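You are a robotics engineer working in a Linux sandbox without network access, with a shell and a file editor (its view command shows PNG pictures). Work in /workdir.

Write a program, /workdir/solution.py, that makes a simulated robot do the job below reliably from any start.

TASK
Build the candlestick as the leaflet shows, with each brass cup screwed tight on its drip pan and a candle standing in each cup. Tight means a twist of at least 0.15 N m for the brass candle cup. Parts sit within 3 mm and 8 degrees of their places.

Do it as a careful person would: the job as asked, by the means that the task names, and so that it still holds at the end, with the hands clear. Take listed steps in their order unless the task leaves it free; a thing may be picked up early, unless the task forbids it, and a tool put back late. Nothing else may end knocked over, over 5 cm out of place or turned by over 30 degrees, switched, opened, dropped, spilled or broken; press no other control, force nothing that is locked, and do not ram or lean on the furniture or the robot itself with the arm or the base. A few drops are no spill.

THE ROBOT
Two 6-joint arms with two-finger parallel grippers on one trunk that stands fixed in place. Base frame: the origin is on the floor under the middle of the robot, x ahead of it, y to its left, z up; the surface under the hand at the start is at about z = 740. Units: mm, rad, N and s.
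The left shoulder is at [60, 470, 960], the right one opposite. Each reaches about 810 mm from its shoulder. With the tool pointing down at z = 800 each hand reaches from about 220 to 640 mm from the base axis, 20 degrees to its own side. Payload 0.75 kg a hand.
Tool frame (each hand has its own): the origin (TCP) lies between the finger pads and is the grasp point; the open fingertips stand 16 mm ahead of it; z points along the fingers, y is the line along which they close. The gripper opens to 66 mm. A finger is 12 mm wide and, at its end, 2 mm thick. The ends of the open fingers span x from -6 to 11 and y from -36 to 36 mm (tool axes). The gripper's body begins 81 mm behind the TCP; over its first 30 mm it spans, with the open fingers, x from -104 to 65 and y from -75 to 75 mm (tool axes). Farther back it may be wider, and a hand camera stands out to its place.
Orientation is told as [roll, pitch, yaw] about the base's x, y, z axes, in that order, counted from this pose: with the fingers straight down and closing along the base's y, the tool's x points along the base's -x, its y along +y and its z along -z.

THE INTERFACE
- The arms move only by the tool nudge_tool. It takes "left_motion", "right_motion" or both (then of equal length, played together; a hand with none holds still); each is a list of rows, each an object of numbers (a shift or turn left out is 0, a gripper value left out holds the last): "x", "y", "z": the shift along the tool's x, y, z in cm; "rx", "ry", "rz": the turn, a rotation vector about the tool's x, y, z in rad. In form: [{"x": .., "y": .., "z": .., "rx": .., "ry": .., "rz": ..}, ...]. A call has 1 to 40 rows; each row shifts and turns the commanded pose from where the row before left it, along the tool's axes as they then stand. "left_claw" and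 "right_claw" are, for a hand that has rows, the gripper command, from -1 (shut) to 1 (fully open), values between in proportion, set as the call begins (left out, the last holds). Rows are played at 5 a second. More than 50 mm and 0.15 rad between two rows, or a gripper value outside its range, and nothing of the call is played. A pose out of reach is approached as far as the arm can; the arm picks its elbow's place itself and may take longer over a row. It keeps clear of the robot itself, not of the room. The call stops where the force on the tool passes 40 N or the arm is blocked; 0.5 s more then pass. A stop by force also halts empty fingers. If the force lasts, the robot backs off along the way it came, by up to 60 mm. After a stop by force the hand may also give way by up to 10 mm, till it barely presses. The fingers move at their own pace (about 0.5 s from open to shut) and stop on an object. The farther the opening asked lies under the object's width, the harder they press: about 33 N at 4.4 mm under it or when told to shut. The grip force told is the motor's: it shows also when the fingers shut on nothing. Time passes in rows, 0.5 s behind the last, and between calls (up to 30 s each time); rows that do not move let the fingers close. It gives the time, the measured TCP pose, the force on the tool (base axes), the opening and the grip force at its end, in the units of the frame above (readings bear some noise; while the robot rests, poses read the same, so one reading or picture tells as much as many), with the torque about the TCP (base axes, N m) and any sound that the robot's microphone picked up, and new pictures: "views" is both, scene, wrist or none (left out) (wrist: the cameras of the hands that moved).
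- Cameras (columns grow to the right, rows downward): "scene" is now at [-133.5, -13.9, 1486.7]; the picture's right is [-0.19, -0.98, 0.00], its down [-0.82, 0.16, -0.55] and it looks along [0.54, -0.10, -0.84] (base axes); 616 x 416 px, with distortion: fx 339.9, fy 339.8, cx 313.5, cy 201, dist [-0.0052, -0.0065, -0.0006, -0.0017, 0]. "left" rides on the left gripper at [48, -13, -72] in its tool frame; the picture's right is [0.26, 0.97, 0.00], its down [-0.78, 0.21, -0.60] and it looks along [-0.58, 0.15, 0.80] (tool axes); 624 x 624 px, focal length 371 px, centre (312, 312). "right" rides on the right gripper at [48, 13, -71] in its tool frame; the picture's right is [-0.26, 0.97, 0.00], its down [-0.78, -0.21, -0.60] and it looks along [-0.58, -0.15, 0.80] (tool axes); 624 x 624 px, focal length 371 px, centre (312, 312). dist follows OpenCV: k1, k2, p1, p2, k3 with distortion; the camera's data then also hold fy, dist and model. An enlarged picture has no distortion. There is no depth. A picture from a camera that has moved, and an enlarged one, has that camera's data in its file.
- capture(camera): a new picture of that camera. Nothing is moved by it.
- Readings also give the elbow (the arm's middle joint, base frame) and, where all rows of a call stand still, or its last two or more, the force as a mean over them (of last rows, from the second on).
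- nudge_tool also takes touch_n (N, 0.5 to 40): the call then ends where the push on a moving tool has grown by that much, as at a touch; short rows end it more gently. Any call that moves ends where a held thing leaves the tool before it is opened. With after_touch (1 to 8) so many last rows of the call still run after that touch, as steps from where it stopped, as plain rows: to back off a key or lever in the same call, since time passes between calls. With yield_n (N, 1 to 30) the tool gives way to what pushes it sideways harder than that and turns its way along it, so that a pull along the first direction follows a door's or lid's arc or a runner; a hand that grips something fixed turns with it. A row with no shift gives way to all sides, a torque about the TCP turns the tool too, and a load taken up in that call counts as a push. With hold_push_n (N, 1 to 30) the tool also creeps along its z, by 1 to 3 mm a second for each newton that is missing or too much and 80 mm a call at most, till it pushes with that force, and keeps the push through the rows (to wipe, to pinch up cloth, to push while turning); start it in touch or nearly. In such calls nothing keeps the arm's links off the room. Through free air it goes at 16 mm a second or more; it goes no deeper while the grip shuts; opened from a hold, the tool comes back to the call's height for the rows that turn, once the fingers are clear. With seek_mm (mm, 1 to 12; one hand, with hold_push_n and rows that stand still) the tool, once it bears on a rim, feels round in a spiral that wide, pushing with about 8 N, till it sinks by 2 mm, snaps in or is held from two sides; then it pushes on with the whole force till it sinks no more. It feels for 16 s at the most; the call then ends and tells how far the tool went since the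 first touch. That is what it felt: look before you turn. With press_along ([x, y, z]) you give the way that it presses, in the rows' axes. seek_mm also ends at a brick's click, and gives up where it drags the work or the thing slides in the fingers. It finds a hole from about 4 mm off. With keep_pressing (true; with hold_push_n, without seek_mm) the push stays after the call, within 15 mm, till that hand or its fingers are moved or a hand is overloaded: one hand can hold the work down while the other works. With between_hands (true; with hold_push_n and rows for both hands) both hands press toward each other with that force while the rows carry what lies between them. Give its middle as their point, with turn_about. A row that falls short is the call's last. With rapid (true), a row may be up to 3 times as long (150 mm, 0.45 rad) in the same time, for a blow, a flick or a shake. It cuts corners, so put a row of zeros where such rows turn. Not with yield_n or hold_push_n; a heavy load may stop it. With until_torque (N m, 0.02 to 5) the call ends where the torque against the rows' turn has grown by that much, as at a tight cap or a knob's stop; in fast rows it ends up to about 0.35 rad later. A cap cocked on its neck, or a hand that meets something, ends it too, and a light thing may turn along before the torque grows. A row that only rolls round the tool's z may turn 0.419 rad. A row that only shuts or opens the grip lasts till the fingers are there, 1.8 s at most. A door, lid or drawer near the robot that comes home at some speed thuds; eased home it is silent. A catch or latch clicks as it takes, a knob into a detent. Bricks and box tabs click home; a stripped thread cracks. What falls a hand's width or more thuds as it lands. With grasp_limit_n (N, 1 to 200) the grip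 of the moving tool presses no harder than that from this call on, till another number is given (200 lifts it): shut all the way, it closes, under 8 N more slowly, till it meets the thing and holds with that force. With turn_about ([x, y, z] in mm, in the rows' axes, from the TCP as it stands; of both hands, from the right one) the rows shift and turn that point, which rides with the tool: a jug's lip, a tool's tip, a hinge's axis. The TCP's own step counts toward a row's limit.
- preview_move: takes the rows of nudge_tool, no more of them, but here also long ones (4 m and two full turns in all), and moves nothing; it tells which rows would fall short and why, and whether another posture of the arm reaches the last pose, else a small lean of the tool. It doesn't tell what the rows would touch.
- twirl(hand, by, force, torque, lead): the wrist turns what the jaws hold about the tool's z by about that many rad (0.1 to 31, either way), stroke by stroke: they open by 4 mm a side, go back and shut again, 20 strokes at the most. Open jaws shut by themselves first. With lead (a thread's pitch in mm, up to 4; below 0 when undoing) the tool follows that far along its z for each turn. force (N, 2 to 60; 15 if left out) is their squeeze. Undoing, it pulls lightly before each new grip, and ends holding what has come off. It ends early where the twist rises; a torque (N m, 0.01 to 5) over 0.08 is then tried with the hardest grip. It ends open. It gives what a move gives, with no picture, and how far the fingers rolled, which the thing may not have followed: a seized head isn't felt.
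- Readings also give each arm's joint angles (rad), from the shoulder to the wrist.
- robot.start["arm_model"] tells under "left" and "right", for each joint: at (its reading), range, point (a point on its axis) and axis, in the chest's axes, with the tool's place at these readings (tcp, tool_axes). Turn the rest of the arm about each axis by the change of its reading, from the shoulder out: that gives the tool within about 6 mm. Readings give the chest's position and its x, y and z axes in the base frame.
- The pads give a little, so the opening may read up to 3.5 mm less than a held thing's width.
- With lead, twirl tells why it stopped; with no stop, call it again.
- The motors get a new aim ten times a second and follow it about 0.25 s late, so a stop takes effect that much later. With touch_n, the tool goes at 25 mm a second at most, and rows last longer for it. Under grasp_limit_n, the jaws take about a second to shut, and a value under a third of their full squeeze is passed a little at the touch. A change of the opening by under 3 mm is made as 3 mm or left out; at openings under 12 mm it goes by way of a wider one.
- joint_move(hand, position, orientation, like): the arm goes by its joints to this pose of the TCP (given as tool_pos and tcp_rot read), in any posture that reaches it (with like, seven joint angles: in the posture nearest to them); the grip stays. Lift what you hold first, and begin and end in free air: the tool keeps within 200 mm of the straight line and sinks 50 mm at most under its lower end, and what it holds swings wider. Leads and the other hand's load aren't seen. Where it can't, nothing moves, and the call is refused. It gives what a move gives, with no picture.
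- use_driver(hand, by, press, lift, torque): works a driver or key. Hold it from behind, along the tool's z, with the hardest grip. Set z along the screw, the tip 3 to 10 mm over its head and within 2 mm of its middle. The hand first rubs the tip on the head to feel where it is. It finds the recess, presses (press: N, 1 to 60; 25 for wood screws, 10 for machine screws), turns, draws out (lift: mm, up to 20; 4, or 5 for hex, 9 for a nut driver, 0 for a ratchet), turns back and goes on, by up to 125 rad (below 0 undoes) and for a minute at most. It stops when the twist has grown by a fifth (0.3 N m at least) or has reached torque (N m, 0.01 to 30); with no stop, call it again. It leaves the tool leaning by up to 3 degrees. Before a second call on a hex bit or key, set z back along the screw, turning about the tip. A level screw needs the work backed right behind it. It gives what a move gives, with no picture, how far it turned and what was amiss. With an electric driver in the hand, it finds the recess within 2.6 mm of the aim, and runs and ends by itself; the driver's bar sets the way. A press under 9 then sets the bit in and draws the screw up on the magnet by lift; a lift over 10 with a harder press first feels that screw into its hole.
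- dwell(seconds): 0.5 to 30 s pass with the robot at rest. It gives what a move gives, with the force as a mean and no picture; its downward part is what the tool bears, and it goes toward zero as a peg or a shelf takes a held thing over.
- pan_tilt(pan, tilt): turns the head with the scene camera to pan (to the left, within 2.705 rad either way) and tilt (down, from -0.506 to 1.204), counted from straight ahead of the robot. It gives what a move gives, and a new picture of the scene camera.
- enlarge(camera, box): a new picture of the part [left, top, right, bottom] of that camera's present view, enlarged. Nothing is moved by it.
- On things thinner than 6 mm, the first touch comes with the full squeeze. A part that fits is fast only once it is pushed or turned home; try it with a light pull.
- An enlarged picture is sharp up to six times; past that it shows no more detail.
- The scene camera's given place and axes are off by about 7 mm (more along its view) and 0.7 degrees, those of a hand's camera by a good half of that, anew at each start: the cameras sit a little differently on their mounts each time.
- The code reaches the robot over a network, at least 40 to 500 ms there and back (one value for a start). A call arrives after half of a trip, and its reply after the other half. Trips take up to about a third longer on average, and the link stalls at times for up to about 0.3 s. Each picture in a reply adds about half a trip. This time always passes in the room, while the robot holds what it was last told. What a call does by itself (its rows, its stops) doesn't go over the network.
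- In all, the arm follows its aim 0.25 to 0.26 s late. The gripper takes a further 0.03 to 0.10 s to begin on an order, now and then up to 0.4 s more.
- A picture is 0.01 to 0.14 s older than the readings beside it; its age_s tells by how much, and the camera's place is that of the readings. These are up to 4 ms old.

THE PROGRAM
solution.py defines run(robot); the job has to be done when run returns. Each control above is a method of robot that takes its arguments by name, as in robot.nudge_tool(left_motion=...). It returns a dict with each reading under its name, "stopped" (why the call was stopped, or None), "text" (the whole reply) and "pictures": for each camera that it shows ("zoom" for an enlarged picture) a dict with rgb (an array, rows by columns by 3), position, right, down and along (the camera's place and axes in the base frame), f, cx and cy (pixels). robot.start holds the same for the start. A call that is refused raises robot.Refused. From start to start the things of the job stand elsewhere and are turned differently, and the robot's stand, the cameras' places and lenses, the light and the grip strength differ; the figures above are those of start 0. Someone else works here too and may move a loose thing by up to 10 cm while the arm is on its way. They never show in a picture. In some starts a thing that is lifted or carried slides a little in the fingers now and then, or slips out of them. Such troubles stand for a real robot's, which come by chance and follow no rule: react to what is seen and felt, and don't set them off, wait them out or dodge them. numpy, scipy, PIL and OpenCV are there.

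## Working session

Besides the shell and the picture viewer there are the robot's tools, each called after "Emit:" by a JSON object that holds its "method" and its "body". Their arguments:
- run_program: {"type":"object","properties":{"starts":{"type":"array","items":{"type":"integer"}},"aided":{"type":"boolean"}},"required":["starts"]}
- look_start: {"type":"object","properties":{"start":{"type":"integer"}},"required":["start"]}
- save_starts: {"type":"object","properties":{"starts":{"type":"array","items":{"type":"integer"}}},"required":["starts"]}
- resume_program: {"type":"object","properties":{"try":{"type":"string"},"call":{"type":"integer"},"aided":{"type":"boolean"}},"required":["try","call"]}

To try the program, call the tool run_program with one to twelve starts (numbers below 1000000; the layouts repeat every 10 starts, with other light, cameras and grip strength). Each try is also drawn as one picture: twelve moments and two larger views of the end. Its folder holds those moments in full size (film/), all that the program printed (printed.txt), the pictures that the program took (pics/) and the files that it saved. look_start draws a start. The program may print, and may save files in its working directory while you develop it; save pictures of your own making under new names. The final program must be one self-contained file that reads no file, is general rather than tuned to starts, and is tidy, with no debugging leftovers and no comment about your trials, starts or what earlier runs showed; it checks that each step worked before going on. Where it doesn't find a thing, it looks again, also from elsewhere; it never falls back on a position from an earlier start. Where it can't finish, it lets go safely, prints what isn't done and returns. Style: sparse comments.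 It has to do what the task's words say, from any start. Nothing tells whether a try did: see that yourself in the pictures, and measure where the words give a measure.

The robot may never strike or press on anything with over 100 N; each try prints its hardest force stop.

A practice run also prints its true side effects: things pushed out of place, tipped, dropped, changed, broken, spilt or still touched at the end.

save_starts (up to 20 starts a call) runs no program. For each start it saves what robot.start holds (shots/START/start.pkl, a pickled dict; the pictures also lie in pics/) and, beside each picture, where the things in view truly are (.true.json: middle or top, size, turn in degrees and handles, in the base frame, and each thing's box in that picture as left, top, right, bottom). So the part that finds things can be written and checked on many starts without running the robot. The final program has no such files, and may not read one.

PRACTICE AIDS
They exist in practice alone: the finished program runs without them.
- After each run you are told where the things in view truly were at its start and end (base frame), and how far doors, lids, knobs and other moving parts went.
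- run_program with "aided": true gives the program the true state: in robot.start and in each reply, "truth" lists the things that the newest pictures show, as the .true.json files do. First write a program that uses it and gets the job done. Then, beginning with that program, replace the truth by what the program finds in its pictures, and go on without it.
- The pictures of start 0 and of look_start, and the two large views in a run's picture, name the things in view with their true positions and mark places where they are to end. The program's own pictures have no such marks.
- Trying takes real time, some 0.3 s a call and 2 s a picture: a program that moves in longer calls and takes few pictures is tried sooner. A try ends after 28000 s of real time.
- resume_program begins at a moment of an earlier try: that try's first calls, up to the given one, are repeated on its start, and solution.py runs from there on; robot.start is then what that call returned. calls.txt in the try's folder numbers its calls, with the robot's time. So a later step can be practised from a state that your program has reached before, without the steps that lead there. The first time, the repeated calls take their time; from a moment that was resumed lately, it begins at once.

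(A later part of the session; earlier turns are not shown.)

```bash
cd /workdir && cat dev/k_plan.py
```

```text
# ---------------------------------------------------------------- choosing the next move

class Move:
    """A part is taken with a grasp and set down at `goal`, dragged through the frames `goal`, or fitted into `slot`, turned by `goal`."""

    def __init__(self, cost, hand=None, part=None, grasp=None, goal=None, slot=None):
        self.cost, self.hand, self.part, self.grasp, self.goal, self.slot = cost, hand, part, grasp, goal, slot
        self.dragging = np.ndim(goal) == 3

    def __bool__(self):
        return bool(np.isfinite(self.cost))

    def __lt__(self, other):
        return self.cost < other.cost


NO_MOVE = Move(np.inf)


def reach_of(hand, X):
    return np.linalg.norm(np.asarray(X)[..., :2] - SHOULDER[hand.name][:2], axis=-1)


def placed(T, X):
    """The points X for each of the frames T."""
    return T[:, None, :3, 3] + np.atleast_2d(X)[:, :3] @ T[:, :3, :3].transpose(0, 2, 1)


class Planner(Skills):
    def __init__(self, robot):
        super().__init__(robot)
        self.site, self.reserved, self.unrest = None, {}, 0.0
        self.random = np.random.default_rng(0)

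    def loose(self, *kinds):
        return [p for kind in kinds or (LONG, SHORT, CANDLE, BALL, SPACER, PAN, CUP) for p in self.of_kind(kind) if p.known and not p.mounted]

    def pick_costs(self, hand, part, grasps, spheres=None):
        G, spheres = part.T @ grasps.G, self.beside(part) if spheres is None else spheres
        cost = rate(hand, G, grasps, spheres, hover_over(part.kind, G, part.T), lifting=False)
        slide = overload(hand, G, grasps) * np.isfinite(cost)
        if slide.any():
            way, free = slideway(hand, part, spheres)
            slid = frames(G[:, :3, 3] + np.minimum(slide, free)[:, None] * way, G[:, :3, :3])
            cost = np.where(slide > 0, np.maximum(cost, rate(hand, slid, grasps, spheres, 30 * UP, wanted=slide > 0)) + 0.7 + slide / 50, cost)
        return cost + self.unrest * self.random.random(len(cost))

    # -- where the candlestick is to stand

    def planned_spheres(self, site, kind):
        """The candlestick as it will be by the time that the last part of this kind is fetched."""
        last = max(i for i, slot in enumerate(self.slots) if slot.kind is kind) + (kind.count > 1)
        return np.vstack([spheres_at(slot.kind, slot.planned(site)) for slot in self.slots[:last]])

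    def track_gap(self, kind, T, site):
        """By how much parts at the frames T keep out of the way of the foot and of the growing candlestick."""
        X, margin = placed(T, kind.spheres), kind.spheres[:, 3] + (26 if kind is CANDLE else 12)
        built = self.planned_spheres(site, kind)
        way = built[built[:, 2] - built[:, 3] < TABLE + kind.height + 45][::2]
        if not self.slots[0].done:
            way = np.vstack([way, balls(np.linspace(self.foot.T[:3, 3], site[:3, 3], 12), 64)])
        return (flat_gaps(X, way).min(2) - margin).min(1)

    def way_gap(self, kind, T, site):
        """The same, with room for the hand that fetches them."""
        built = self.planned_spheres(site, kind)
        grip = apply(resting(kind, UPRIGHT), UP * (kind.grip[0] + kind.grip[1]))[2]
        access = np.where(built[:, 2] + built[:, 3] > grip + 62, 78, 30 + kind.grip[2] / 2)
        return np.minimum(self.track_gap(kind, T, site), (flat_gaps(placed(T, kind.shape.middle)[:, 0], built) - access).min(1))

    def screwers(self, site):
        """For each cup's place, the hands that can stand upright over it."""
        able = {}
        for slot in self.slots:
            if slot.kind is CUP:
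                X = apply(slot.planned(site), UP * (slot.entry + 30.5 + 24))
                G = [frame(X, rot_z(heading(X - SHOULDER[hand.name])) @ DOWNWARD) for hand in self.hands]
                able[slot] = [hand for hand, T in zip(self.hands, G) if hand.solve(T)[2] > (0.25 if self.slots[0].done else 0.38)]
        return able

    def sites(self):
        """Places and turns for the foot from which every stud is within a hand's reach, the likeliest first."""
        cups = np.array([p.middle for p in self.loose(CUP)]).reshape(-1, 3)
        nearer = [(reach_of(hand, cups) < reach_of(other, cups) + 40).sum() for hand, other in (self.hands, self.hands[::-1])]
        rated = []
        for x, y, turn in grid(range(300, 406, 15), range(-125, 151, 25), np.radians(range(-90, 90, 15))):
            site = frame((x, y, TABLE), rot_z(heading(self.foot.T[:3, 0]) + turn))
            studs = np.array([slot.planned(site)[:3, 3] for slot in self.slots if slot.kind is CUP])
            able = list(self.screwers(site).values())
            if all(able) and studs[:, 0].min() > 240 and self.ground.carries(site[:3, 3], 72):
                strain = sum((np.maximum(reach_of(hand, studs) - 560, 0) ** 2).sum() for hand in self.hands) / 120 ** 2
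                handed = sum(max(able.count([hand]) - n, 0) for hand, n in zip(self.hands, nearer))
                blocking = sum(self.way_gap(p.kind, p.T[None], site)[0] < 0 for p in self.loose() if p.kind is not CUP)
                if gap(self.planned_spheres(site, CANDLE), self.obstacles(self.foot, *self.loose())) > 15:
                    rated.append((strain + 1.2 * handed + blocking + (wrap(turn, np.pi / 2) / 0.6) ** 2, site))
        kept = []
        for _, site in sorted(rated, key=lambda r: r[0]):
            if all(norm((site - K)[:2, 3]) > 40 or abs(wrap(heading(site[:3, 0]) - heading(K[:3, 0]), np.pi)) > 0.5 for K in kept):
                kept.append(site)
        return kept

    def choose_site(self):
        """Takes the site for which the whole job comes out cheapest on paper."""
        best, hits = (np.inf, None), 0
        for site in self.sites()[:24]:
            if hits < 5 and self.drags(site, self.obstacles(self.foot, *self.loose())):
                cost = self.rehearse(site, min(best[0] + 12, 400))
                best, hits = min(best, (cost, site), key=lambda b: b[0]), hits + np.isfinite(cost)
        if best[1] is None:
            raise Trouble("no place is found for the foot from which the job can be done")
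        self.site, self.reserved = best[1], {}

    def rehearse(self, site, budget=400.0, standing=False):
        """The cost of the rest of the job, with the moves made only on paper."""
        saved = [(thing, dict(vars(thing))) for thing in self.parts + self.slots + [self]]
        self.site, self.reserved, total, moved = site, {}, 0.0, []
        self.slots[0].done |= standing
        try:
            while not all(slot.done for slot in self.slots):
                move = self.plan()
                total += move.cost + 3
                moved.append(move.part)
                if total + 3 * sum(not slot.done for slot in self.slots[1:]) > budget or moved.count(move.part) > 5:
                    return np.inf
                part, slot = move.part, move.slot
                if part is self.foot:
                    part.local, slot.done = site, True
                elif slot:
                    part.parent, part.local, part.mounted = slot.carrier.part, slot.local, True
                    slot.part, slot.done = part, True
                else:
                    part.local = rested(part.kind, move.goal[-1] if move.dragging else move.goal)
            return total
        finally:
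            for thing, state in saved:
                vars(thing).update(state)

    def drag_way(self, site):
        start = self.foot.T
        goal = site @ frame(R=rot_z(np.pi / 2 * np.round(heading(site[:3, :3].T @ start[:3, 0]) / (np.pi / 2))))
        return np.array([blend(start, goal, s) for s in np.linspace(0, 1, 9)])

    def along(self, part, grasps, way, spheres, extra=0.0, slot=None):
        """The moves that take a part through these frames without lifting it."""
        moves = []
        for hand in self.hands:
            G = way[:, None] @ grasps.G
            q = hand.solve(G)
            spare = leeway(q).min(0)
            cost = np.where((spare > 0.02) & (np.abs(np.diff(q, axis=0)).max((0, 2)) < 0.45), 0.1 / (spare + 0.03), np.inf)
            cost += extra + self.unrest * self.random.random(len(cost))
            for step in (0, 8, 4, 2, 6):
                hover = hover_over(part.kind, G[step], way[step]) * (step in (0, 8))
                cost += 0.2 * rate(hand, G[step], grasps, spheres, hover, wanted=np.isfinite(cost))
            moves += [Move(cost[i], hand, part, grasps[i], way, slot) for i in np.flatnonzero(np.isfinite(cost))]
        return moves

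    def drags(self, site, spheres):
        """The ways of sliding the foot to the site, the best first."""
        grasps = grasp_sets(FOOT, UPRIGHT)[0]
        extra = np.where((grasps.table[:, 2] < 90) & bool(self.slots[1].part), np.inf, (grasps.table[:, 2] / 60) ** 2)
        return sorted(self.along(self.foot, grasps, self.drag_way(site), spheres, extra, self.slots[0]))

    def tip_up(self, part, T, spheres):
        """The best move that rolls the long arm upright by one of its studs, if it lies at T."""
        way = tipping(T)
        standing = spheres_at(LONG, way[-1])
        if gap(standing, spheres) < 4 or not self.ground.carries(standing[:, :3], 8).all():
            return NO_MOVE
        return min((move for grasps in STUD_GRASPS for move in self.along(part, grasps, way, spheres)), default=NO_MOVE)

    # -- clearing the site, standing cups up, bringing parts nearer

    def hands_for(self, part):
        """The hands that may fit the part; a cup has to stand where its hand can take it upright."""
        if part.kind is not CUP:
            return self.hands
        able = [hands for slot, hands in self.screwers(self.site).items() if slot.part is None]
        cups = sorted(self.loose(CUP), key=lambda p: -p.middle[1])
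        for hand, order in zip(self.hands, (cups, cups[::-1])):
            if order.index(part) < able.count([hand]):
                return [hand]
        return [hand for hand in self.hands if any(hand in hands for hands in able)] or self.hands

    def lack(self, part, T, hands, reach):
        """What is still to be done about a part at the frames T before it can be fitted."""
        beyond = np.min([reach_of(hand, placed(T, part.kind.shape.middle)[:, 0]) for hand in hands], 0) - reach
        lack = np.maximum(3.0 * (self.way_gap(part.kind, T, self.site) < 0), np.where(beyond > 0, 3.5 + beyond / 100, 0))
        return np.where(T[:, 2, 2] < -0.7, 12.0, np.where(T[:, 2, 2] < 0.7, 8.0, lack))

    def spots(self, part, rest):
        """Free places on the table, and how crowded each is."""
        kind, spheres = part.kind, self.obstacles(part)
        kept_free = [S for p, (T, S) in self.reserved.items() if p is not part and norm(p.T - T) < 15]
        X = grid(np.arange(235, 680, 18), np.arange(-430, 440, 18), [TABLE])
        X = X[self.ground.carries(X, 34) & (cKDTree(spheres[:, :2]).query(X[:, :2])[0] > 38)
              & (np.min([reach_of(h, X) for h in self.hands], 0) > 230) & (np.linalg.norm((X - part.middle)[:, :2], axis=1) > 25 * (rest == rest_of(part.T) == UPRIGHT))]
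        yaws = np.arange(0, np.pi, np.pi / 8) if kind.symmetry == 2 else np.arange(0, 2 * np.pi, np.pi / 4) if rest == LYING else [0]
        poses = np.array([resting(kind, rest, yaw=yaw) for yaw in yaws])
        X = X[::2 if len(yaws) > 1 else 1, None] * (1, 1, 0)
        T = frames(X + poses[:, :3, 3], poses[:, :3, :3]).reshape(-1, 4, 4)
        S = kind.spheres[::3] if len(kind.spheres) > 12 else kind.spheres
        S = np.vstack([S, S - (0, 0, 20, 0), S - (0, 0, 40, 0)]) if kind is PAN and rest == LYING else S
        points, tall = placed(T, S), spheres[:, 2] + spheres[:, 3] > TABLE + 50
        gaps = np.min([cKDTree(spheres[m, :2]).query(points[..., :2])[0] - extra for m, extra in ((~tall, 10), (tall, 18))], 0) - S[:, 3]
        ok = (gaps.min(1) > (14 if kind.symmetry == 2 else 22)) & self.ground.carries(points, 14).all(1)
        for room_needed in kept_free:
            ok &= (flat_gaps(points, room_needed).min(2) - S[:, 3]).min(1) > 0
        return T[ok], 2.5 * np.exp(-gaps.min(1)[ok] / 30) + 0.6 * ~self.ground.carries(T[ok, :3, 3], 65)

    def relay(self, part, hands, reach, sets, forced=False):
        """The best move that leaves the part better placed on the table."""
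        kind, rest_now = part.kind, rest_of(part.T)
        best = self.tip_up(part, part.T, self.obstacles(part)) if kind is LONG and rest_now == LYING else NO_MOVE
        picks = [(hand, grasps, self.pick_costs(hand, part, grasps)) for grasps in grasp_sets(kind, rest_now)[sets] for hand in self.hands]
        picks = [pick for pick in picks if np.isfinite(pick[2]).any()]
        spheres, now = self.obstacles(part), max(self.lack(part, part.T[None], hands, reach)[0], 7.0 * forced)
        for rest in {UPRIGHT: [UPRIGHT], LYING: [UPRIGHT, LYING], UPSIDE_DOWN: [LYING] * bool(kind.side)}[rest_now]:
            if best or not picks or kind is LONG and rest != rest_now:
                continue
            T, crowding = self.spots(part, rest)
            lack = self.lack(part, T, hands, reach)
            worth = np.where((lack < now - 0.4) | (rest == LYING), lack + crowding, np.inf) + np.linalg.norm(T[:, :3, 3] - part.T[:3, 3], axis=1) / 500
            worth += np.maximum(np.min([reach_of(hand, T[:, :3, 3]) for hand in hands], 0) - 520, 0) / 100
            if rest == LYING:
                worth += 3 * (self.track_gap(kind, T, self.site) < 0)
            for hand, grasps, first in picks:
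                families = grasps.families(2 * (kind.symmetry == 2))
                wanted = np.isin(families, families[first < first.min() + 1.5 + 3 * (len(families) < 700)])
                tried, hits = np.zeros((0, 4, 4)), 0
                for k in np.argsort(np.where(reach_of(hand, T[:, :3, 3]) < 730, worth, np.inf)):
                    if worth[k] + first.min() >= best.cost or hits > 5 or len(tried) > 90:
                        break
                    if (np.abs(tried - T[k]) * (60, 60, 60, 1)).max((1, 2), initial=0).min(initial=99) < 30:
                        continue
                    tried = np.concatenate([tried, T[k:k + 1]])
                    G = T[k] @ grasps.G
                    cost, i, j = best_pair(first, rate(hand, G, grasps, spheres, hover_over(kind, G, T[k]), wanted=wanted), families)
                    if rest == LYING and np.isfinite(cost):
                        cost += self.erecting_cost(part, T[k], spheres, hands)
                    if np.isfinite(cost):
                        best, hits = min(best, Move(cost + worth[k], hand, part, grasps[i], G[j] @ inv(grasps.G[i]))), hits + 1
        return best

    def erecting_cost(self, part, T, spheres, hands):
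        """How well a part that lies at T can be taken for standing it up; a pan on its edge falls upright by itself."""
        if part.kind in (PAN, LONG):
            return 0.0 if part.kind is PAN else self.tip_up(part, T, spheres).cost
        grasps = grasp_sets(part.kind, LYING)[0]
        steep = np.abs(grasps.table[:, 1]) < 60
        return min(rate(h, T @ grasps.G, grasps, spheres, 45 * UP, wanted=steep).min() + 2 * (h not in hands) for h in self.hands)

    def shift(self, part, sets=slice(None)):
        return self.relay(part, self.hands_for(part), 570 if part.kind is CUP else 2000, sets, forced=True)

    def unblock(self, part, tries):
        """Moves a loose part that is in the way of one of the tries: (cost, hand, tool frames, opening)."""
        near, rated = [p for p in self.loose() if p is not part], []
        for cost, hand, G, opening in tries:
            blockers = [p for p in near if room(hand, hand.solve(G), opening, p.spheres).min() < 4]
            rated.append((cost + 3 * len(blockers), blockers, G))
        tried = set()
        for _, blockers, G in sorted(rated, key=lambda r: r[0]):
            self.reserved[part] = part.T, balls(placed(G, [(0, 0, 0), (0, 0, -90), (-70, 0, -120), (0, 0, -170)]).reshape(-1, 3), 85)
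            for blocker in blockers if not tried.intersection(blockers) else ():
                move = self.shift(blocker, slice(1)) or self.shift(blocker, slice(1, None))
                if move:
                    return move
                tried.add(blocker)
        self.reserved.pop(part, None)
        return NO_MOVE

    def free(self, part):
        """Moves a neighbour that keeps the hands from the part."""
        tries, fixed = [], self.obstacles(*self.loose())
        for extra, grasps in enumerate(grasp_sets(part.kind, rest_of(part.T))):
            for hand in self.hands:
                cost = self.pick_costs(hand, part, grasps, fixed)
                for i in np.argsort(cost)[:min(12, np.isfinite(cost).sum())]:
                    G = part.T @ grasps.G[i]
                    slide = overload(hand, G, grasps) * unit((SHOULDER[hand.name] - part.middle) * (1, 1, 0))
                    way = np.array([G, shifted(G, hover_over(part.kind, G, part.T)), shifted(G, 1.2 * slide)])
                    tries.append((cost[i] + 2 * extra, hand, way, grasps.opening))
        return self.unblock(part, tries)

    def improve(self, wants, forced=False):
        """A move for the first of the wants (part, hands, reach) that can be met, by the plainest means."""
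        for sets in (slice(1), slice(1, None), None):
            for part, hands, reach in wants:
                move = self.relay(part, hands, reach, sets, forced) if sets else self.free(part)
                if move:
                    return move
        return NO_MOVE

    def tidy(self):
        """A move towards a clear site with all cups upright, and then the foot's own move."""
        wants = [(p, self.hands_for(p), 570 if p.kind is CUP else 2000) for p in self.loose()]
        wants = [want for want in wants if self.lack(want[0], want[0].T[None], *want[1:])[0] > 0]
        move = self.improve(sorted(wants, key=lambda w: (w[0].kind is CUP) * (1000 * rest_of(w[0].T) + w[0].middle[0])))
        if move or any(self.track_gap(p.kind, p.T[None], self.site)[0] < -5 for p, _, _ in wants):
            return move
        return min(self.drags(self.site, self.obstacles(self.foot)), default=NO_MOVE) or self.unblock(self.foot, [
            (m.cost, m.hand, m.goal[::2] @ m.grasp.G, m.grasp.opening) for m in self.drags(self.site, self.obstacles(self.foot, *self.loose()))[:12]])

    # -- building

    def place_costs(self, hand, slot, grasps, spheres, between):
        lift = {BALL: 36, LONG: 8}.get(slot.kind, 0)
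        return rate(hand, slot.T @ frame(UP * lift) @ grasps.G, grasps, spheres, UP * (slot.entry + 24 - lift), between,
                    np.abs(grasps.table[:, 1]) < (1 if slot.kind is CUP else 46))

    def suited(self, slot):
        """The loose parts for a place; where either hand will do, cups that one hand needs elsewhere are kept back."""
        parts = self.loose(slot.kind)
        either = slot.kind is CUP and len(self.screwers(self.site)[slot]) > 1
        return [p for p in parts if not either or len(self.hands_for(p)) > 1] or parts

    def fitting(self, slots):
        """A move that fills one of these places, or that helps towards it."""
        kind, best, least, able = slots[0].kind, NO_MOVE, np.inf, []
        grasps, suited = grasp_sets(kind, UPRIGHT)[0], {slot: self.suited(slot) for slot in slots}
        parts = [p for p in self.loose(kind) if any(p in some for some in suited.values())]
        picks = [(hand, p, self.pick_costs(hand, p, grasps)) for p in parts if rest_of(p.T) == UPRIGHT for hand in self.hands_for(p)]
        for slot in slots:
            costs = {hand: self.place_costs(hand, slot, grasps, *self.around(slot.T)) for hand in self.hands}
            costs = {hand: cost for hand, cost in costs.items() if np.isfinite(cost).any()}
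            able += list(costs)
            for hand, part, first in (pick for pick in picks if pick[0] in costs and pick[1] in suited[slot]):
                cost, i, j = best_pair(first, costs[hand], grasps.families(kind.symmetry))
                order = slot.T[2, 3] / 12 - reach_of(hand, slot.T[:3, 3]) / 40 + 10 * len(costs) * (kind is CUP) + 0.3 * (hand.name in self.parked)
                if cost + order < least:
                    on_axis = frame(hand.flange.local[:3, 3] * (1, 1, 0) * (kind is CUP))
                    best = Move(cost, hand, part, grasps[i]._replace(G=grasps.G[i] @ on_axis), (grasps.G[j] @ inv(grasps.G[i]))[:3, :3], slot)
                    least = cost + order
        if best:
            return best
        wants = [(p, [hand for hand in self.hands_for(p) if hand in able], 540) for p in parts]
        wants = [want for want in wants if want[1]]
        return self.improve(wants) or self.improve(wants, forced=True) or self.clear_slot(slots, grasps)

    def clear_slot(self, slots, grasps):
        """Moves a loose part that keeps the hands from the candlestick."""
        tries = []
        for slot in slots:
            for hand in self.hands:
                cost = self.place_costs(hand, slot, grasps, *self.around(slot.T, *self.loose()))
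                tries += [(cost[i], hand, slot.T @ grasps.G[i:i + 1], grasps.opening) for i in np.argsort(cost)[:min(8, np.isfinite(cost).sum())]]
        return self.unblock(self.foot, tries)

    def plan(self):
        for part in self.loose():
            if part.perched:
                return self.shift(part) or self.free(part)
        open_slots = [slot for slot in self.slots if not slot.done]
        like = [slot for slot in open_slots if slot.kind is open_slots[0].kind]
        if like[0].kind is FOOT:
            return self.tidy()
        return self.fitting([slot for slot in like if slot is not self.top_cup] or like)
```

```bash
cd /workdir && cat dev/j_skills.py
```

```text
# ---------------------------------------------------------------- picking up, setting down, fitting on

class Slot:
    """A place on the candlestick: on which part, where on it, and how far above it a part first meets its guide."""

    def __init__(self, kind, carrier, local, entry, pan=None):
        self.kind, self.carrier, self.local, self.entry, self.part, self.done = kind, carrier, local, entry, None, False
        self.mark = pan or carrier

    def planned(self, site):
        return site if self.carrier is None else self.carrier.planned(site) @ self.local

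    @property
    def T(self):
        return self.carrier.part.T @ self.local

    def mount(self, part):
        part.put(self.carrier.part, self.local, variances(*PLAY[part.kind]))
        part.known, part.mounted, self.part = True, True, part

    def unmount(self):
        part, self.part, self.done = self.part, None, False
        part.put(None, part.T, np.zeros((6, 6)))
        part.mounted = False
        return part

    def offset(self, part):
        return apply(inv(self.T), part.T[:3, 3])

    def skew(self):
        return heading((inv(self.local) @ self.part.local)[:3, 0])

    def seated(self):
        error = inv(self.local) @ self.part.local
        return abs(error[2, 3]) < 3 and norm(error[:2, 3]) < 4 and error[2, 2] > np.cos(0.13)


PAN_FLOOR, CUP_FLOOR = 3.0, 14.6
STUD_END = Shape([stud(LONG.stud, LONG.stud - PAN_FLOOR)])
STROKE, TIGHT = 2.7, 0.26
POST_PLAY, SWEEP = 0.12, 0.27
STUD_GRASPS = [Grasps(LONG, (90, 270), range(26, 57, 6), [LONG.seat + 10], 11, 5.8, 26, x=s * LONG.reach, mass=0.08) for s in (1, -1)]
FORKS = Grasps(CUP, (0, 180), (0, 12, 24), [30], 6.5, 26.5, 20)
PLAY = {BALL: (0.4, 0.4, 0.3, 0.01, 0.01, 0.06), SPACER: (0.4, 0.4, 0.4, 0.015, 0.015, 0.06),
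        LONG: (0.4, 0.4, 0.4, 0.02, 0.018, 0.06), SHORT: (0.4, 0.4, 0.5, 0.02, 0.024, 0.06),
        PAN: (0.5, 0.5, 0.3, 0.015, 0.015, 0.003), CUP: (0.3, 0.3, 0.5, 0.01, 0.01, 0.003), CANDLE: (1, 1, 1.5, 0.03, 0.03, 0.003)}


def make_slots():
    """The leaflet's places in its order, the foot first."""
    slots, z = [Slot(FOOT, None, np.eye(4), 0)], POST_BASE
    for kind, thickness, turn in ((BALL, 40, 0), (LONG, LONG.hub, 0), (SPACER, 34, 0), (SHORT, SHORT.hub, np.pi / 2)):
        slots.append(Slot(kind, slots[0], frame(UP * z, rot_z(turn)), POST_TOP - z))
        z += thickness
    studs = [(arm, (s * arm.kind.reach, 0, arm.kind.seat), arm.kind.stud) for arm in (slots[2], slots[4]) for s in (1, -1)]
    studs.append((slots[4], (0, 0, SHORT.hub), POST_TOP - z))
    pans = [Slot(PAN, arm, frame(at), length) for arm, at, length in studs]
    cups = [Slot(CUP, pan.carrier, shifted(pan.local, UP * PAN_FLOOR), pan.entry - PAN_FLOOR, pan) for pan in pans]
    return slots + pans + cups + [Slot(CANDLE, cup, frame(UP * CUP_FLOOR), CUP.height - CUP_FLOOR) for cup in cups]


def hover_over(kind, G, T):
    """Where the open fingers wait before they go down round a part, from the grasp."""
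    if kind is FOOT:
        return -42 * G[..., :3, 2] * (1, 1, 0) / np.linalg.norm(G[..., :2, 2], axis=-1, keepdims=True) + 14 * UP
    top = (spheres_at(kind, T) @ (0, 0, 1, 1)).max()
    return UP * np.maximum(top + 32 - G[..., 2, 3], 42)[..., None]


def tipping(T):
    """The frames by which a long arm that lies at T rolls upright over the lower edges of its straps."""
    edge = frame((0, 7.8, LONG.shape.V[:, 2].min()))
    return T @ edge @ frames(np.zeros(3), turns(0, np.linspace(0, np.pi / 2 - LONG.slope, 9))) @ inv(edge)


def slideway(hand, part, spheres):
    """The shift that brings a part on the table 1 mm nearer to the shoulder, and how many of those are free."""
    own, inward, ways = part.spheres, unit((SHOULDER[hand.name] - part.middle) * (1, 1, 0)), []
    spheres = np.vstack([spheres[flat_gaps(part.middle, spheres) < 300], [0, 0, 0, 1]])
    for turn in (0, 0.35, -0.35, 0.7, -0.7):
        way = rot_z(turn) @ inward / np.cos(turn)
        gaps = (flat_gaps(own[:, :3] + np.arange(0, 111, 10)[:, None, None] * way, spheres).min(2) - own[:, 3]).min(1)
        ways.append((way, 10 * np.cumprod(gaps[1:] > min(10, gaps[0] - 1)).sum()))
    return max(ways, key=lambda w: w[1])


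class Skills(Eyes):
    def __init__(self, robot):
        super().__init__(robot)
        self.parked = set()

    def parking(self, hand):
        side = np.sign(SHOULDER[hand.name][1])
        return frame((280, side * 500, 1060), rot_z(side * 0.13) @ DOWNWARD)

    def park(self, hand):
        if hand.name not in self.parked:
            self.travel(hand, self.parking(hand), alone=False)
            self.parked.add(hand.name)

    def travel(self, hand, goal, opening=None, look=False, alone=True):
        for other in self.hands if alone else ():
            if other is not hand:
                self.park(other)
        self.parked.discard(hand.name)
        load = spheres_at(hand.held.kind, hand.held.local) if hand.held else NOTHING
        path = route(hand, goal, hand.width if hand.held else max(hand.width, opening or 0), self.obstacles(hand.held), load)
        hand.follow(path, 0.8 if hand.held else 1.0, opening, look)

    def pick(self, hand, part, grasp, dragging):
        """Takes the part and, unless it is to be dragged, lifts it; false if it turns out to lie otherwise than planned."""
        planned = part.T
        hover = hover_over(part.kind, planned @ grasp.G, planned)
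        self.travel(hand, shifted(planned @ grasp.G, hover), grasp.opening, look=True)
        if not self.look_for(hand, part):
            self.lose(part, "is not where it was")
        change, G, spheres, perched = untwist(inv(planned) @ part.T), part.T @ grasp.G, self.beside(part), part.perched
        if norm(change[:3]) > 8 or norm(change[3:]) > 0.17 or rate(hand, G[None], grasp, spheres, hover, lenience=1, lifting=False) > 99:
            return False
        slide = 0 if perched or dragging else overload(hand, G, grasp)
        if slide:
            way, free = slideway(hand, part, spheres)
            slide = way * min(slide, free)
        if norm((hand.T[:3, 3] - hover - G[:3, 3])[:2]) > 4:
            hand.go(shifted(G, 0.8 * hover))
        held_at = apply(inv(grasp.G), grasp.point)
        if grasp.opening < grasp.width + 13:
            hand.go(shifted(G, 0.55 * hover))
            hand.sink(held_at, apply(G, held_at) + 0.4 * hover, 4.5, 0.9)
        else:
            hand.go(shifted(G, 9 * UP))
        hand.sink(held_at, apply(G, held_at), 4.5, 0.9)
        if not -4 < hand.grip(0) - grasp.width < min(2.5, 0.15 * grasp.width):
            hand.grip(grasp.opening)
            part.loosen(in_own_axes(part.T, (4, 4, 0, 0, 0, 0.1 * bool(part.kind.symmetry))))
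            part.turn_known = False
            raise Trouble("the fingers did not shut on the %s" % part.kind.name)
        local, hand.origin = inv(hand.T) @ part.T, shifted(part.T, slide)
        local[1, 3] -= apply(local, grasp.point)[1]
        part.put(hand.tool, local, in_own_axes(local, (1.0, 0.3, 1.0, 0.012, 0.035, 0.03)))
        hand.held, hand.grasp, hand.unloaded, hand.dragging = part, grasp, hand.trim.copy(), dragging
        if np.any(slide):
            hand.go(shifted(hand.T, slide), 0.2, free=False)
        if not dragging:
            level = hand.T[2, 3]
            hand.go(shifted(hand.T, 30 * UP))
            if hand.T[2, 3] < level + 8:
                hand.strength -= 0.03
                raise Trouble("the %s hand does not lift the %s" % (hand.name, part.kind.name))
        if perched:
            self.retreat(hand)
        return True

    def feel_hold(self, hand):
        part = hand.held
        if hand.width < hand.grasp.width - 6:
            part.put(None, part.T, np.zeros((6, 6)))
            hand.held, hand.trim = None, hand.unloaded
            self.lose(part, "slipped out of the fingers")

    def check_hold(self, hand, *sought):
        self.feel_hold(hand)
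        hand.held.loosen(in_own_axes(hand.held.local, (0.3, 0.05, 0.3, 0.003, 0.015, 0.003)))
        return self.look(hand, hand.held, *sought)

    def let_go(self, hand, opening=None):
        part, T = hand.held, hand.held.T
        hand.grip(opening or hand.grasp.opening - 1)
        hand.held, hand.trim = None, hand.unloaded
        return part, T

    def set_down(self, hand, goal):
        part = hand.held
        self.travel(hand, shifted(goal @ inv(part.local), 24 * UP), look=True)
        self.check_hold(hand)
        G = goal @ inv(part.local)
        hand.go(shifted(G, 8 * UP))
        if not hand.sink(np.zeros(3), G[:3, 3] + (0.5 if rest_of(goal) == LYING else -1.0) * UP, give=5):
            if hand.T[2, 3] > G[2, 3] + 7 and norm((goal - hand.origin)[:3, 3]) > 5:
                self.ground.block(goal[:3, 3])
                raise Trouble("something lies where the %s was to go" % part.kind.name)
            hand.ease()
        self.leave(hand)

    def leave(self, hand):
        """Opens the fingers on a part that stands on the table, and sees that it does."""
        part, T = self.let_go(hand)
        G = hand.T
        part.lay(rested(part.kind, T), 1.5, 0.04)
        hand.go(shifted(G, hover_over(part.kind, G, part.T)), look=True)
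        if not self.look_for(hand, part):
            self.lose(part, "did not stay where it was put")

    def retreat(self, hand):
        """Lifts the hand, and what it holds, clear of whatever is right under it."""
        low = hand.held.spheres if hand.held else balls([hand.T[:3, 3]], 16)
        overhead = self.seated() if hand.T[2, 3] < TABLE + 58 else []
        below = self.around(hand.held.T if hand.held else hand.T, hand.held, *overhead)[1]
        lift = (below @ (0, 0, 1, 1)).max(initial=TABLE + 20) + 15 - (low @ (0, 0, 1, -1)).min()
        if lift > 0:
            hand.go(raised(hand, hand.T, hand.T[2, 3] + lift))

    def around(self, T, *but):
        """The obstacles apart from those on the axis of T, and those on it."""
        spheres = self.obstacles(*but)
        on_axis = np.linalg.norm(spheres[:, :2] - T[:2, 3], axis=1) < 23
        return spheres[~on_axis], spheres[on_axis]

    def beside(self, part):
        return self.around(part.T, part)[0] if part.perched else self.obstacles(part)

    def sees_candlestick(self):
        """Whether the last look has shown the candlestick, and its arms above all, where they should be."""
        built = {slot: self.fits[slot.part] for slot in self.slots if slot.done and slot.part in self.fits}
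        arms = [fit for slot, fit in built.items() if slot.kind not in (FOOT, BALL, SPACER)]
        points = sum(fit.points for fit in arms)
        unseen = sum(fit.points for fit in built.values()) > 30 and not any(fit.believed for fit in built.values())
        return not unseen and (points <= 60 or sum(fit.count for fit in arms) >= 0.45 * points)

    def check_candlestick(self):
        if not self.sees_candlestick():
            self.doubtful = True
            raise Trouble("the candlestick is not where it was")

    def line_up(self, hand, slot, spin):
        """Brings the held part just over its guide; gives the tool frame for each height of the part over its place."""
        part, mark = hand.held, slot.mark.part
        at = lambda lift: slot.T @ frame(UP * lift, spin) @ inv(part.local)
        over = at(slot.entry + 22)
        spheres, between = self.around(slot.T, part)
        asides = np.array([shifted(over, -back * unit(over[:3, 0] * (1, 1, 0))) for back in (34, 20, 0, -20, -34)])
        q, guide = hand.solve(asides), np.array([apply(inv(G @ hand.camera.local) @ slot.T, UP * slot.entry) for G in asides])
        free = (leeway(q) > 0.01) & (q[:, 2] > 0.35) & (room(hand, q, hand.width, spheres, between, spheres_at(part.kind, part.local)) > 8)
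        free[2], shown = True, np.abs(guide[:, :2]).max(1) < 0.6 * guide[:, 2]
        self.travel(hand, asides[np.argmax(free * (1 + shown))], look=True)
        self.check_hold(hand, mark)
        if not self.sees_candlestick():
            self.shake(4)
            self.check_hold(hand, mark)
        self.check_candlestick()
        if not self.fits[part].believed:
            raise Trouble("the %s is not seen in the fingers" % part.kind.name)
        for _ in range(3):
            hand.go(at(slot.entry + 21))
            hand.go(at(slot.entry + 12), look=True)
            expected = slot.offset(part)
            self.check_hold(hand, mark)
            if norm((slot.offset(part) - expected)[:2]) < 2:
                break
            self.shake(2)
        if part.kind in (CUP, CANDLE) and self.fits[mark].points > 60 and self.fits[mark].share < 0.25:
            slot.mark.done = False
            raise Trouble("the %s is not seen in its place" % mark.kind.name)
        hand.sink(part.local[:3, 3], apply(slot.T, UP * (slot.entry + 2)), within=0.45)
        return at

    def signs_of_miss(self, hand, sunk):
        """A pressed arm gives way, so depth alone does not tell that its stud is through the held pan."""
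        fit = fit_edges(self.view, [(STUD_END, np.eye(4))], self.fits[hand.held].T, spread(0.5, 0.5, 1, 0.02, 0.02, 0.003), reaches=(4, 3, 2))
        return sum([fit.share < 0.55, not sunk, hand.reply[hand.name + "_ft_force"][2] > 11])

    def fit_on(self, hand, slot, spin):
        """Lowers the held part over its post or stud, or into its cup, and lets go."""
        part = hand.held
        for attempt in range(4):
            at = self.line_up(hand, slot, spin)
            _, between = self.around(slot.T, part)
            lowest = next(lift for lift in np.arange(-2.0, 200, 2) if box_gap(at(lift)[None], BODY, between)[0] > 5)
            guided = max(slot.entry - (27 if slot.entry > 25 else 6), lowest)
            hand.sink(part.local[:3, 3], apply(slot.T, UP * guided), within=1.5)
            on = slot.offset(part)[2] < max(guided, 0) + 2.5
            stride, give = (10, 13) if guided > 25 else (4, 6)
            sunk = on and hand.sink(part.local[:3, 3], apply(slot.T, UP * lowest), stride, give=give)
            self.shake()
            if on and part.kind.symmetry:
                on = slot.offset(part)[2] < max(lowest, 0) + 4.5
            elif on:
                on = self.check_hold(hand) and slot.offset(part)[2] < guided + 1 and norm(slot.offset(part)[:2]) < 5
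            if on and part.kind is PAN and slot.local[0, 3]:
                on = self.signs_of_miss(hand, sunk) <= attempt // 2
            if on:
                break
            hand.go(at(slot.entry + 22))
            self.shake(3)
        else:
            self.post_felt = False
            raise Trouble("the %s would not go on" % part.kind.name)
        self.let_go(hand)
        slot.mount(part)
        self.settle(hand, slot)

    def settle(self, hand, slot):
        """Draws the open hand back and sees that the part sits in its place."""
        part, G = slot.part, hand.T
        top = max((s[2] + s[3] for s in self.around(slot.T)[1]))
        hand.go(shifted(G, 22 * UP), look=True)
        seen = self.look(hand, part) or self.fits[part].points < 30
        hand.go(raised(hand, G, max(top + 30, G[2, 3] + 30)))
        slot.done = seen and slot.seated()
        if not slot.done:
            raise Trouble("the %s does not sit in its place" % part.kind.name)

    def over_pan(self, hand, slot):
        """Where the held cup is in the frame of the pan under it, as the picture shows them; None if it does not."""
        sags = [frame(-sag * UP) for sag in (-3, 0, 3, 6, 9)]
        fit = self.measure(self.view, hand.camera, slot.mark.part, variances(1.5, 1.5, 2, 0.01, 0.01, 0), np.inf, sags)
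        return apply(inv(hand.camera.T @ fit.T), hand.held.T[:3, 3]) - UP * PAN_FLOOR if fit.share > 0.55 else None

    def screw_on(self, hand, slot, spin):
        """Sets the cup on its stud and gives it the first turn without letting go."""
        part = hand.held
        q = hand.solve(slot.T @ frame(UP * (slot.entry + 10), spin) @ inv(part.local))
        spin = rot_z(q[5] + STROKE) @ spin
        for attempt in range(4):
            self.line_up(hand, slot, spin)
            hand.sink(part.local[:3, 3], apply(slot.T, UP * (slot.entry - 4)), 2.5, within=1.2, give=7)
            if slot.offset(part)[2] < slot.entry - 1.5:
                hand.sink(part.local[:3, 3], apply(slot.T, UP * 3.5), 2.5, within=1.2, give=3)
            self.shake()
            held = self.check_hold(hand)
            seen = self.over_pan(hand, slot)
            at = slot.offset(part) if seen is None else seen
            if held and (attempt > 1 or seen is not None) and at[2] < slot.entry - 2.5 and norm(at[:2]) < 4:
                break
            hand.go(shifted(hand.T, UP * (slot.entry + 22 - slot.offset(part)[2])), 0.3)
            self.shake(3)
        else:
            raise Trouble("the cup would not go on its stud")
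        hand.roll(STROKE - hand.q[5], 0.7)
        self.feel_hold(hand)
        self.let_go(hand, 36)
        slot.mount(part)
        part.local = shifted(part.local, 3.5 * UP)
        self.tighten(hand, slot)

    def tighten(self, hand, slot):
        """Turns the cup stroke by stroke, with the open fingers round it, until the wrist feels it tight."""
        part, axis = slot.part, -hand.flange.local[:3, 3]
        for _ in range(10):
            hand.roll(-STROKE - hand.q[5], look=True)
            self.shake()
            part.loosen(variances(0, 0, 0.8, 0, 0, 0))
            if not self.look(hand, part):
                self.doubtful = True
                raise Trouble("the cup is not seen on its stud")
            target = apply(part.T, UP * (CUP.grip[0] + CUP.grip[1]))
            if not -12 < (target - apply(hand.T, axis))[2] < 4:
                hand.go(shifted(hand.T, target + 4 * UP - apply(hand.T, axis)))
            hand.sink(axis, target, within=1.2)
            if not -3 < hand.grip(0) - CUP.grip[2] < 2:
                hand.grip(44)
                raise Trouble("the fingers did not shut on the cup")
            felt = self.stroke(hand, axis)
            hand.grip(36)
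            if felt > 0.85 * TIGHT:
                break
        else:
            slot.unmount()
            raise Trouble("the cup does not come tight")
        self.shake(2.5)
        slot.mount(part)
        self.settle(hand, slot)

    def stroke(self, hand, axis):
        """Gives the most twist felt. Near the seat it goes in small steps, as pads that slip would push the cup aside."""
        start, felt, small, loaded = apply(hand.T, axis), 0.0, 0, 0
        for _ in range(24):
            if felt > TIGHT or loaded > 8 or hand.q[5] > STROKE - 0.05 or norm((apply(hand.T, axis) - start)[:2]) > 7:
                break
            if small > 0 or felt > 0.13:
                hand.roll(0.12, rest=2)
                small, loaded = small - 1, loaded + (felt > 0.13)
            else:
                hand.roll(STROKE - hand.q[5], 0.5, until_torque=0.08)
                small = 4
            felt = max(felt, hand.felt_twist())
        return felt

    # -- the arms have play on the post until the top cup clamps them

    def fork(self, arm, sweep):
        """Brings open fingers down round one of the arm's cups; gives the hand and the cup's slot."""
        rated = []
        for cup in [slot for slot in self.slots if slot.kind is CUP and slot.carrier is arm][:2]:
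            spheres, facing_away = self.around(cup.T)[0], FORKS.G[:, 0, 0] * cup.local[0, 3] < 0
            for hand in self.hands:
                cost = 3.0 * facing_away + sum(rate(hand, T @ cup.local @ FORKS.G, FORKS, spheres, 40 * UP, lifting=False)
                                               for T in (arm.part.T, arm.T @ frame(R=rot_z(sweep))))
                rated.append((cost.min(), hand, cup, FORKS[cost.argmin()]))
        cost, hand, cup, grasp = min(rated, key=lambda r: r[0])
        if cost == np.inf:
            raise Trouble("the %s is out of reach" % arm.kind.name)
        hand.grasp = grasp
        self.travel(hand, shifted(cup.T @ grasp.G, 36 * UP), grasp.opening, look=True)
        self.look_at_arm(hand, cup)
        hand.go(shifted(cup.T @ grasp.G, 6 * UP))
        hand.sink(np.zeros(3), (cup.T @ grasp.G)[:3, 3], within=1.5)
        self.look_at_arm(hand, cup)
        return hand, cup

    def look_at_arm(self, hand, cup):
        if not self.look(hand, cup.part):
            self.doubtful = True
            raise Trouble("the %s is not where it was" % cup.carrier.kind.name)

    def push(self, hand, cup, skew, firmly=False):
        """Pushes the cup with the side of a finger until its arm has that skew; what lies on the arm goes along."""
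        arm, slack = cup.carrier, (hand.width - FORKS.width) / 2
        at = lambda turn: (arm.part.T @ frame(R=rot_z(turn)) @ cup.local @ hand.grasp.G)[:3, 3]
        turn, start = skew - arm.skew(), at(0)
        way = hand.T[:3, 1] * np.sign(hand.T[:3, 1] @ (at(turn) - start))
        goal = at(turn) + slack * way
        if norm(goal - hand.T[:3, 3]) > 6:
            hand.go(frame(goal - 3 * way * (not firmly), hand.T[:3, :3]), 0.2, free=not firmly)
        if not firmly:
            hand.sink(np.zeros(3), goal, within=0.4)
        turn *= max((hand.T[:3, 3] - start) @ way - slack, 0) / ((at(turn) - start) @ way)
        for slot in self.slots[self.slots.index(arm):5]:
            slot.part.turn(turn)
            slot.part.loosen(variances(0.3, 0.3, 0, 0, 0, 0.005 + 0.2 * abs(turn)))
        hand.go(frame(at(0), hand.T[:3, :3]), 0.3, look=True)

    def find_square(self, hand, cup, way):
        """Turns the long arm until it takes the foot along; it then stands at the end of its play."""
        stood = self.foot.T[:3, 3]
        for _ in range(3):
            self.push(hand, cup, way * SWEEP, firmly=True)
            beyond = cup.carrier.skew() - way * POST_PLAY
            self.foot.turn(beyond)
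            self.foot.loosen(variances(3, 3, 0, 0, 0, 0.05))
            for slot in self.slots[1:5]:
                slot.part.turn(np.clip(slot.skew() - beyond, -POST_PLAY, POST_PLAY) - slot.skew())
                slot.part.put(self.foot, slot.part.local, variances(*PLAY[slot.kind][:5], 0.001 if slot is cup.carrier else 0.02))
            self.look_at_arm(hand, cup)
            if norm(self.foot.T[:3, 3] - stood) > 1.5:
                return

    def sweep_gap(self, way):
        built = [slot.part for slot in self.slots if slot.part]
        spheres, about = np.vstack([p.spheres for p in built]), self.foot.T
        swept = [np.c_[apply(about @ frame(R=rot_z(way * turn)) @ inv(about), spheres[:, :3]), spheres[:, 3]] for turn in (SWEEP / 2, SWEEP)]
        return min(gap(S, self.obstacles(*built)) for S in swept)

    def square_arms(self):
        """Sets the long arm to the middle of its play, and the short arm straight across it."""
        long_arm, short_arm = self.slots[2], self.slots[4]
        way = max((1, -1), key=lambda w: min(self.sweep_gap(w), 20) + 10 * w * long_arm.skew())
        for arm, sweep in ((long_arm, way * SWEEP * (self.sweep_gap(way) > 5)), (short_arm, 0)):
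            hand, cup = self.fork(arm, sweep)
            if sweep:
                self.find_square(hand, cup, way)
            for _ in range(5):
                if abs(arm.skew()) * arm.kind.reach > 0.6:
                    self.push(hand, cup, 0.0)
                    self.look_at_arm(hand, cup)
            self.retreat(hand)
```

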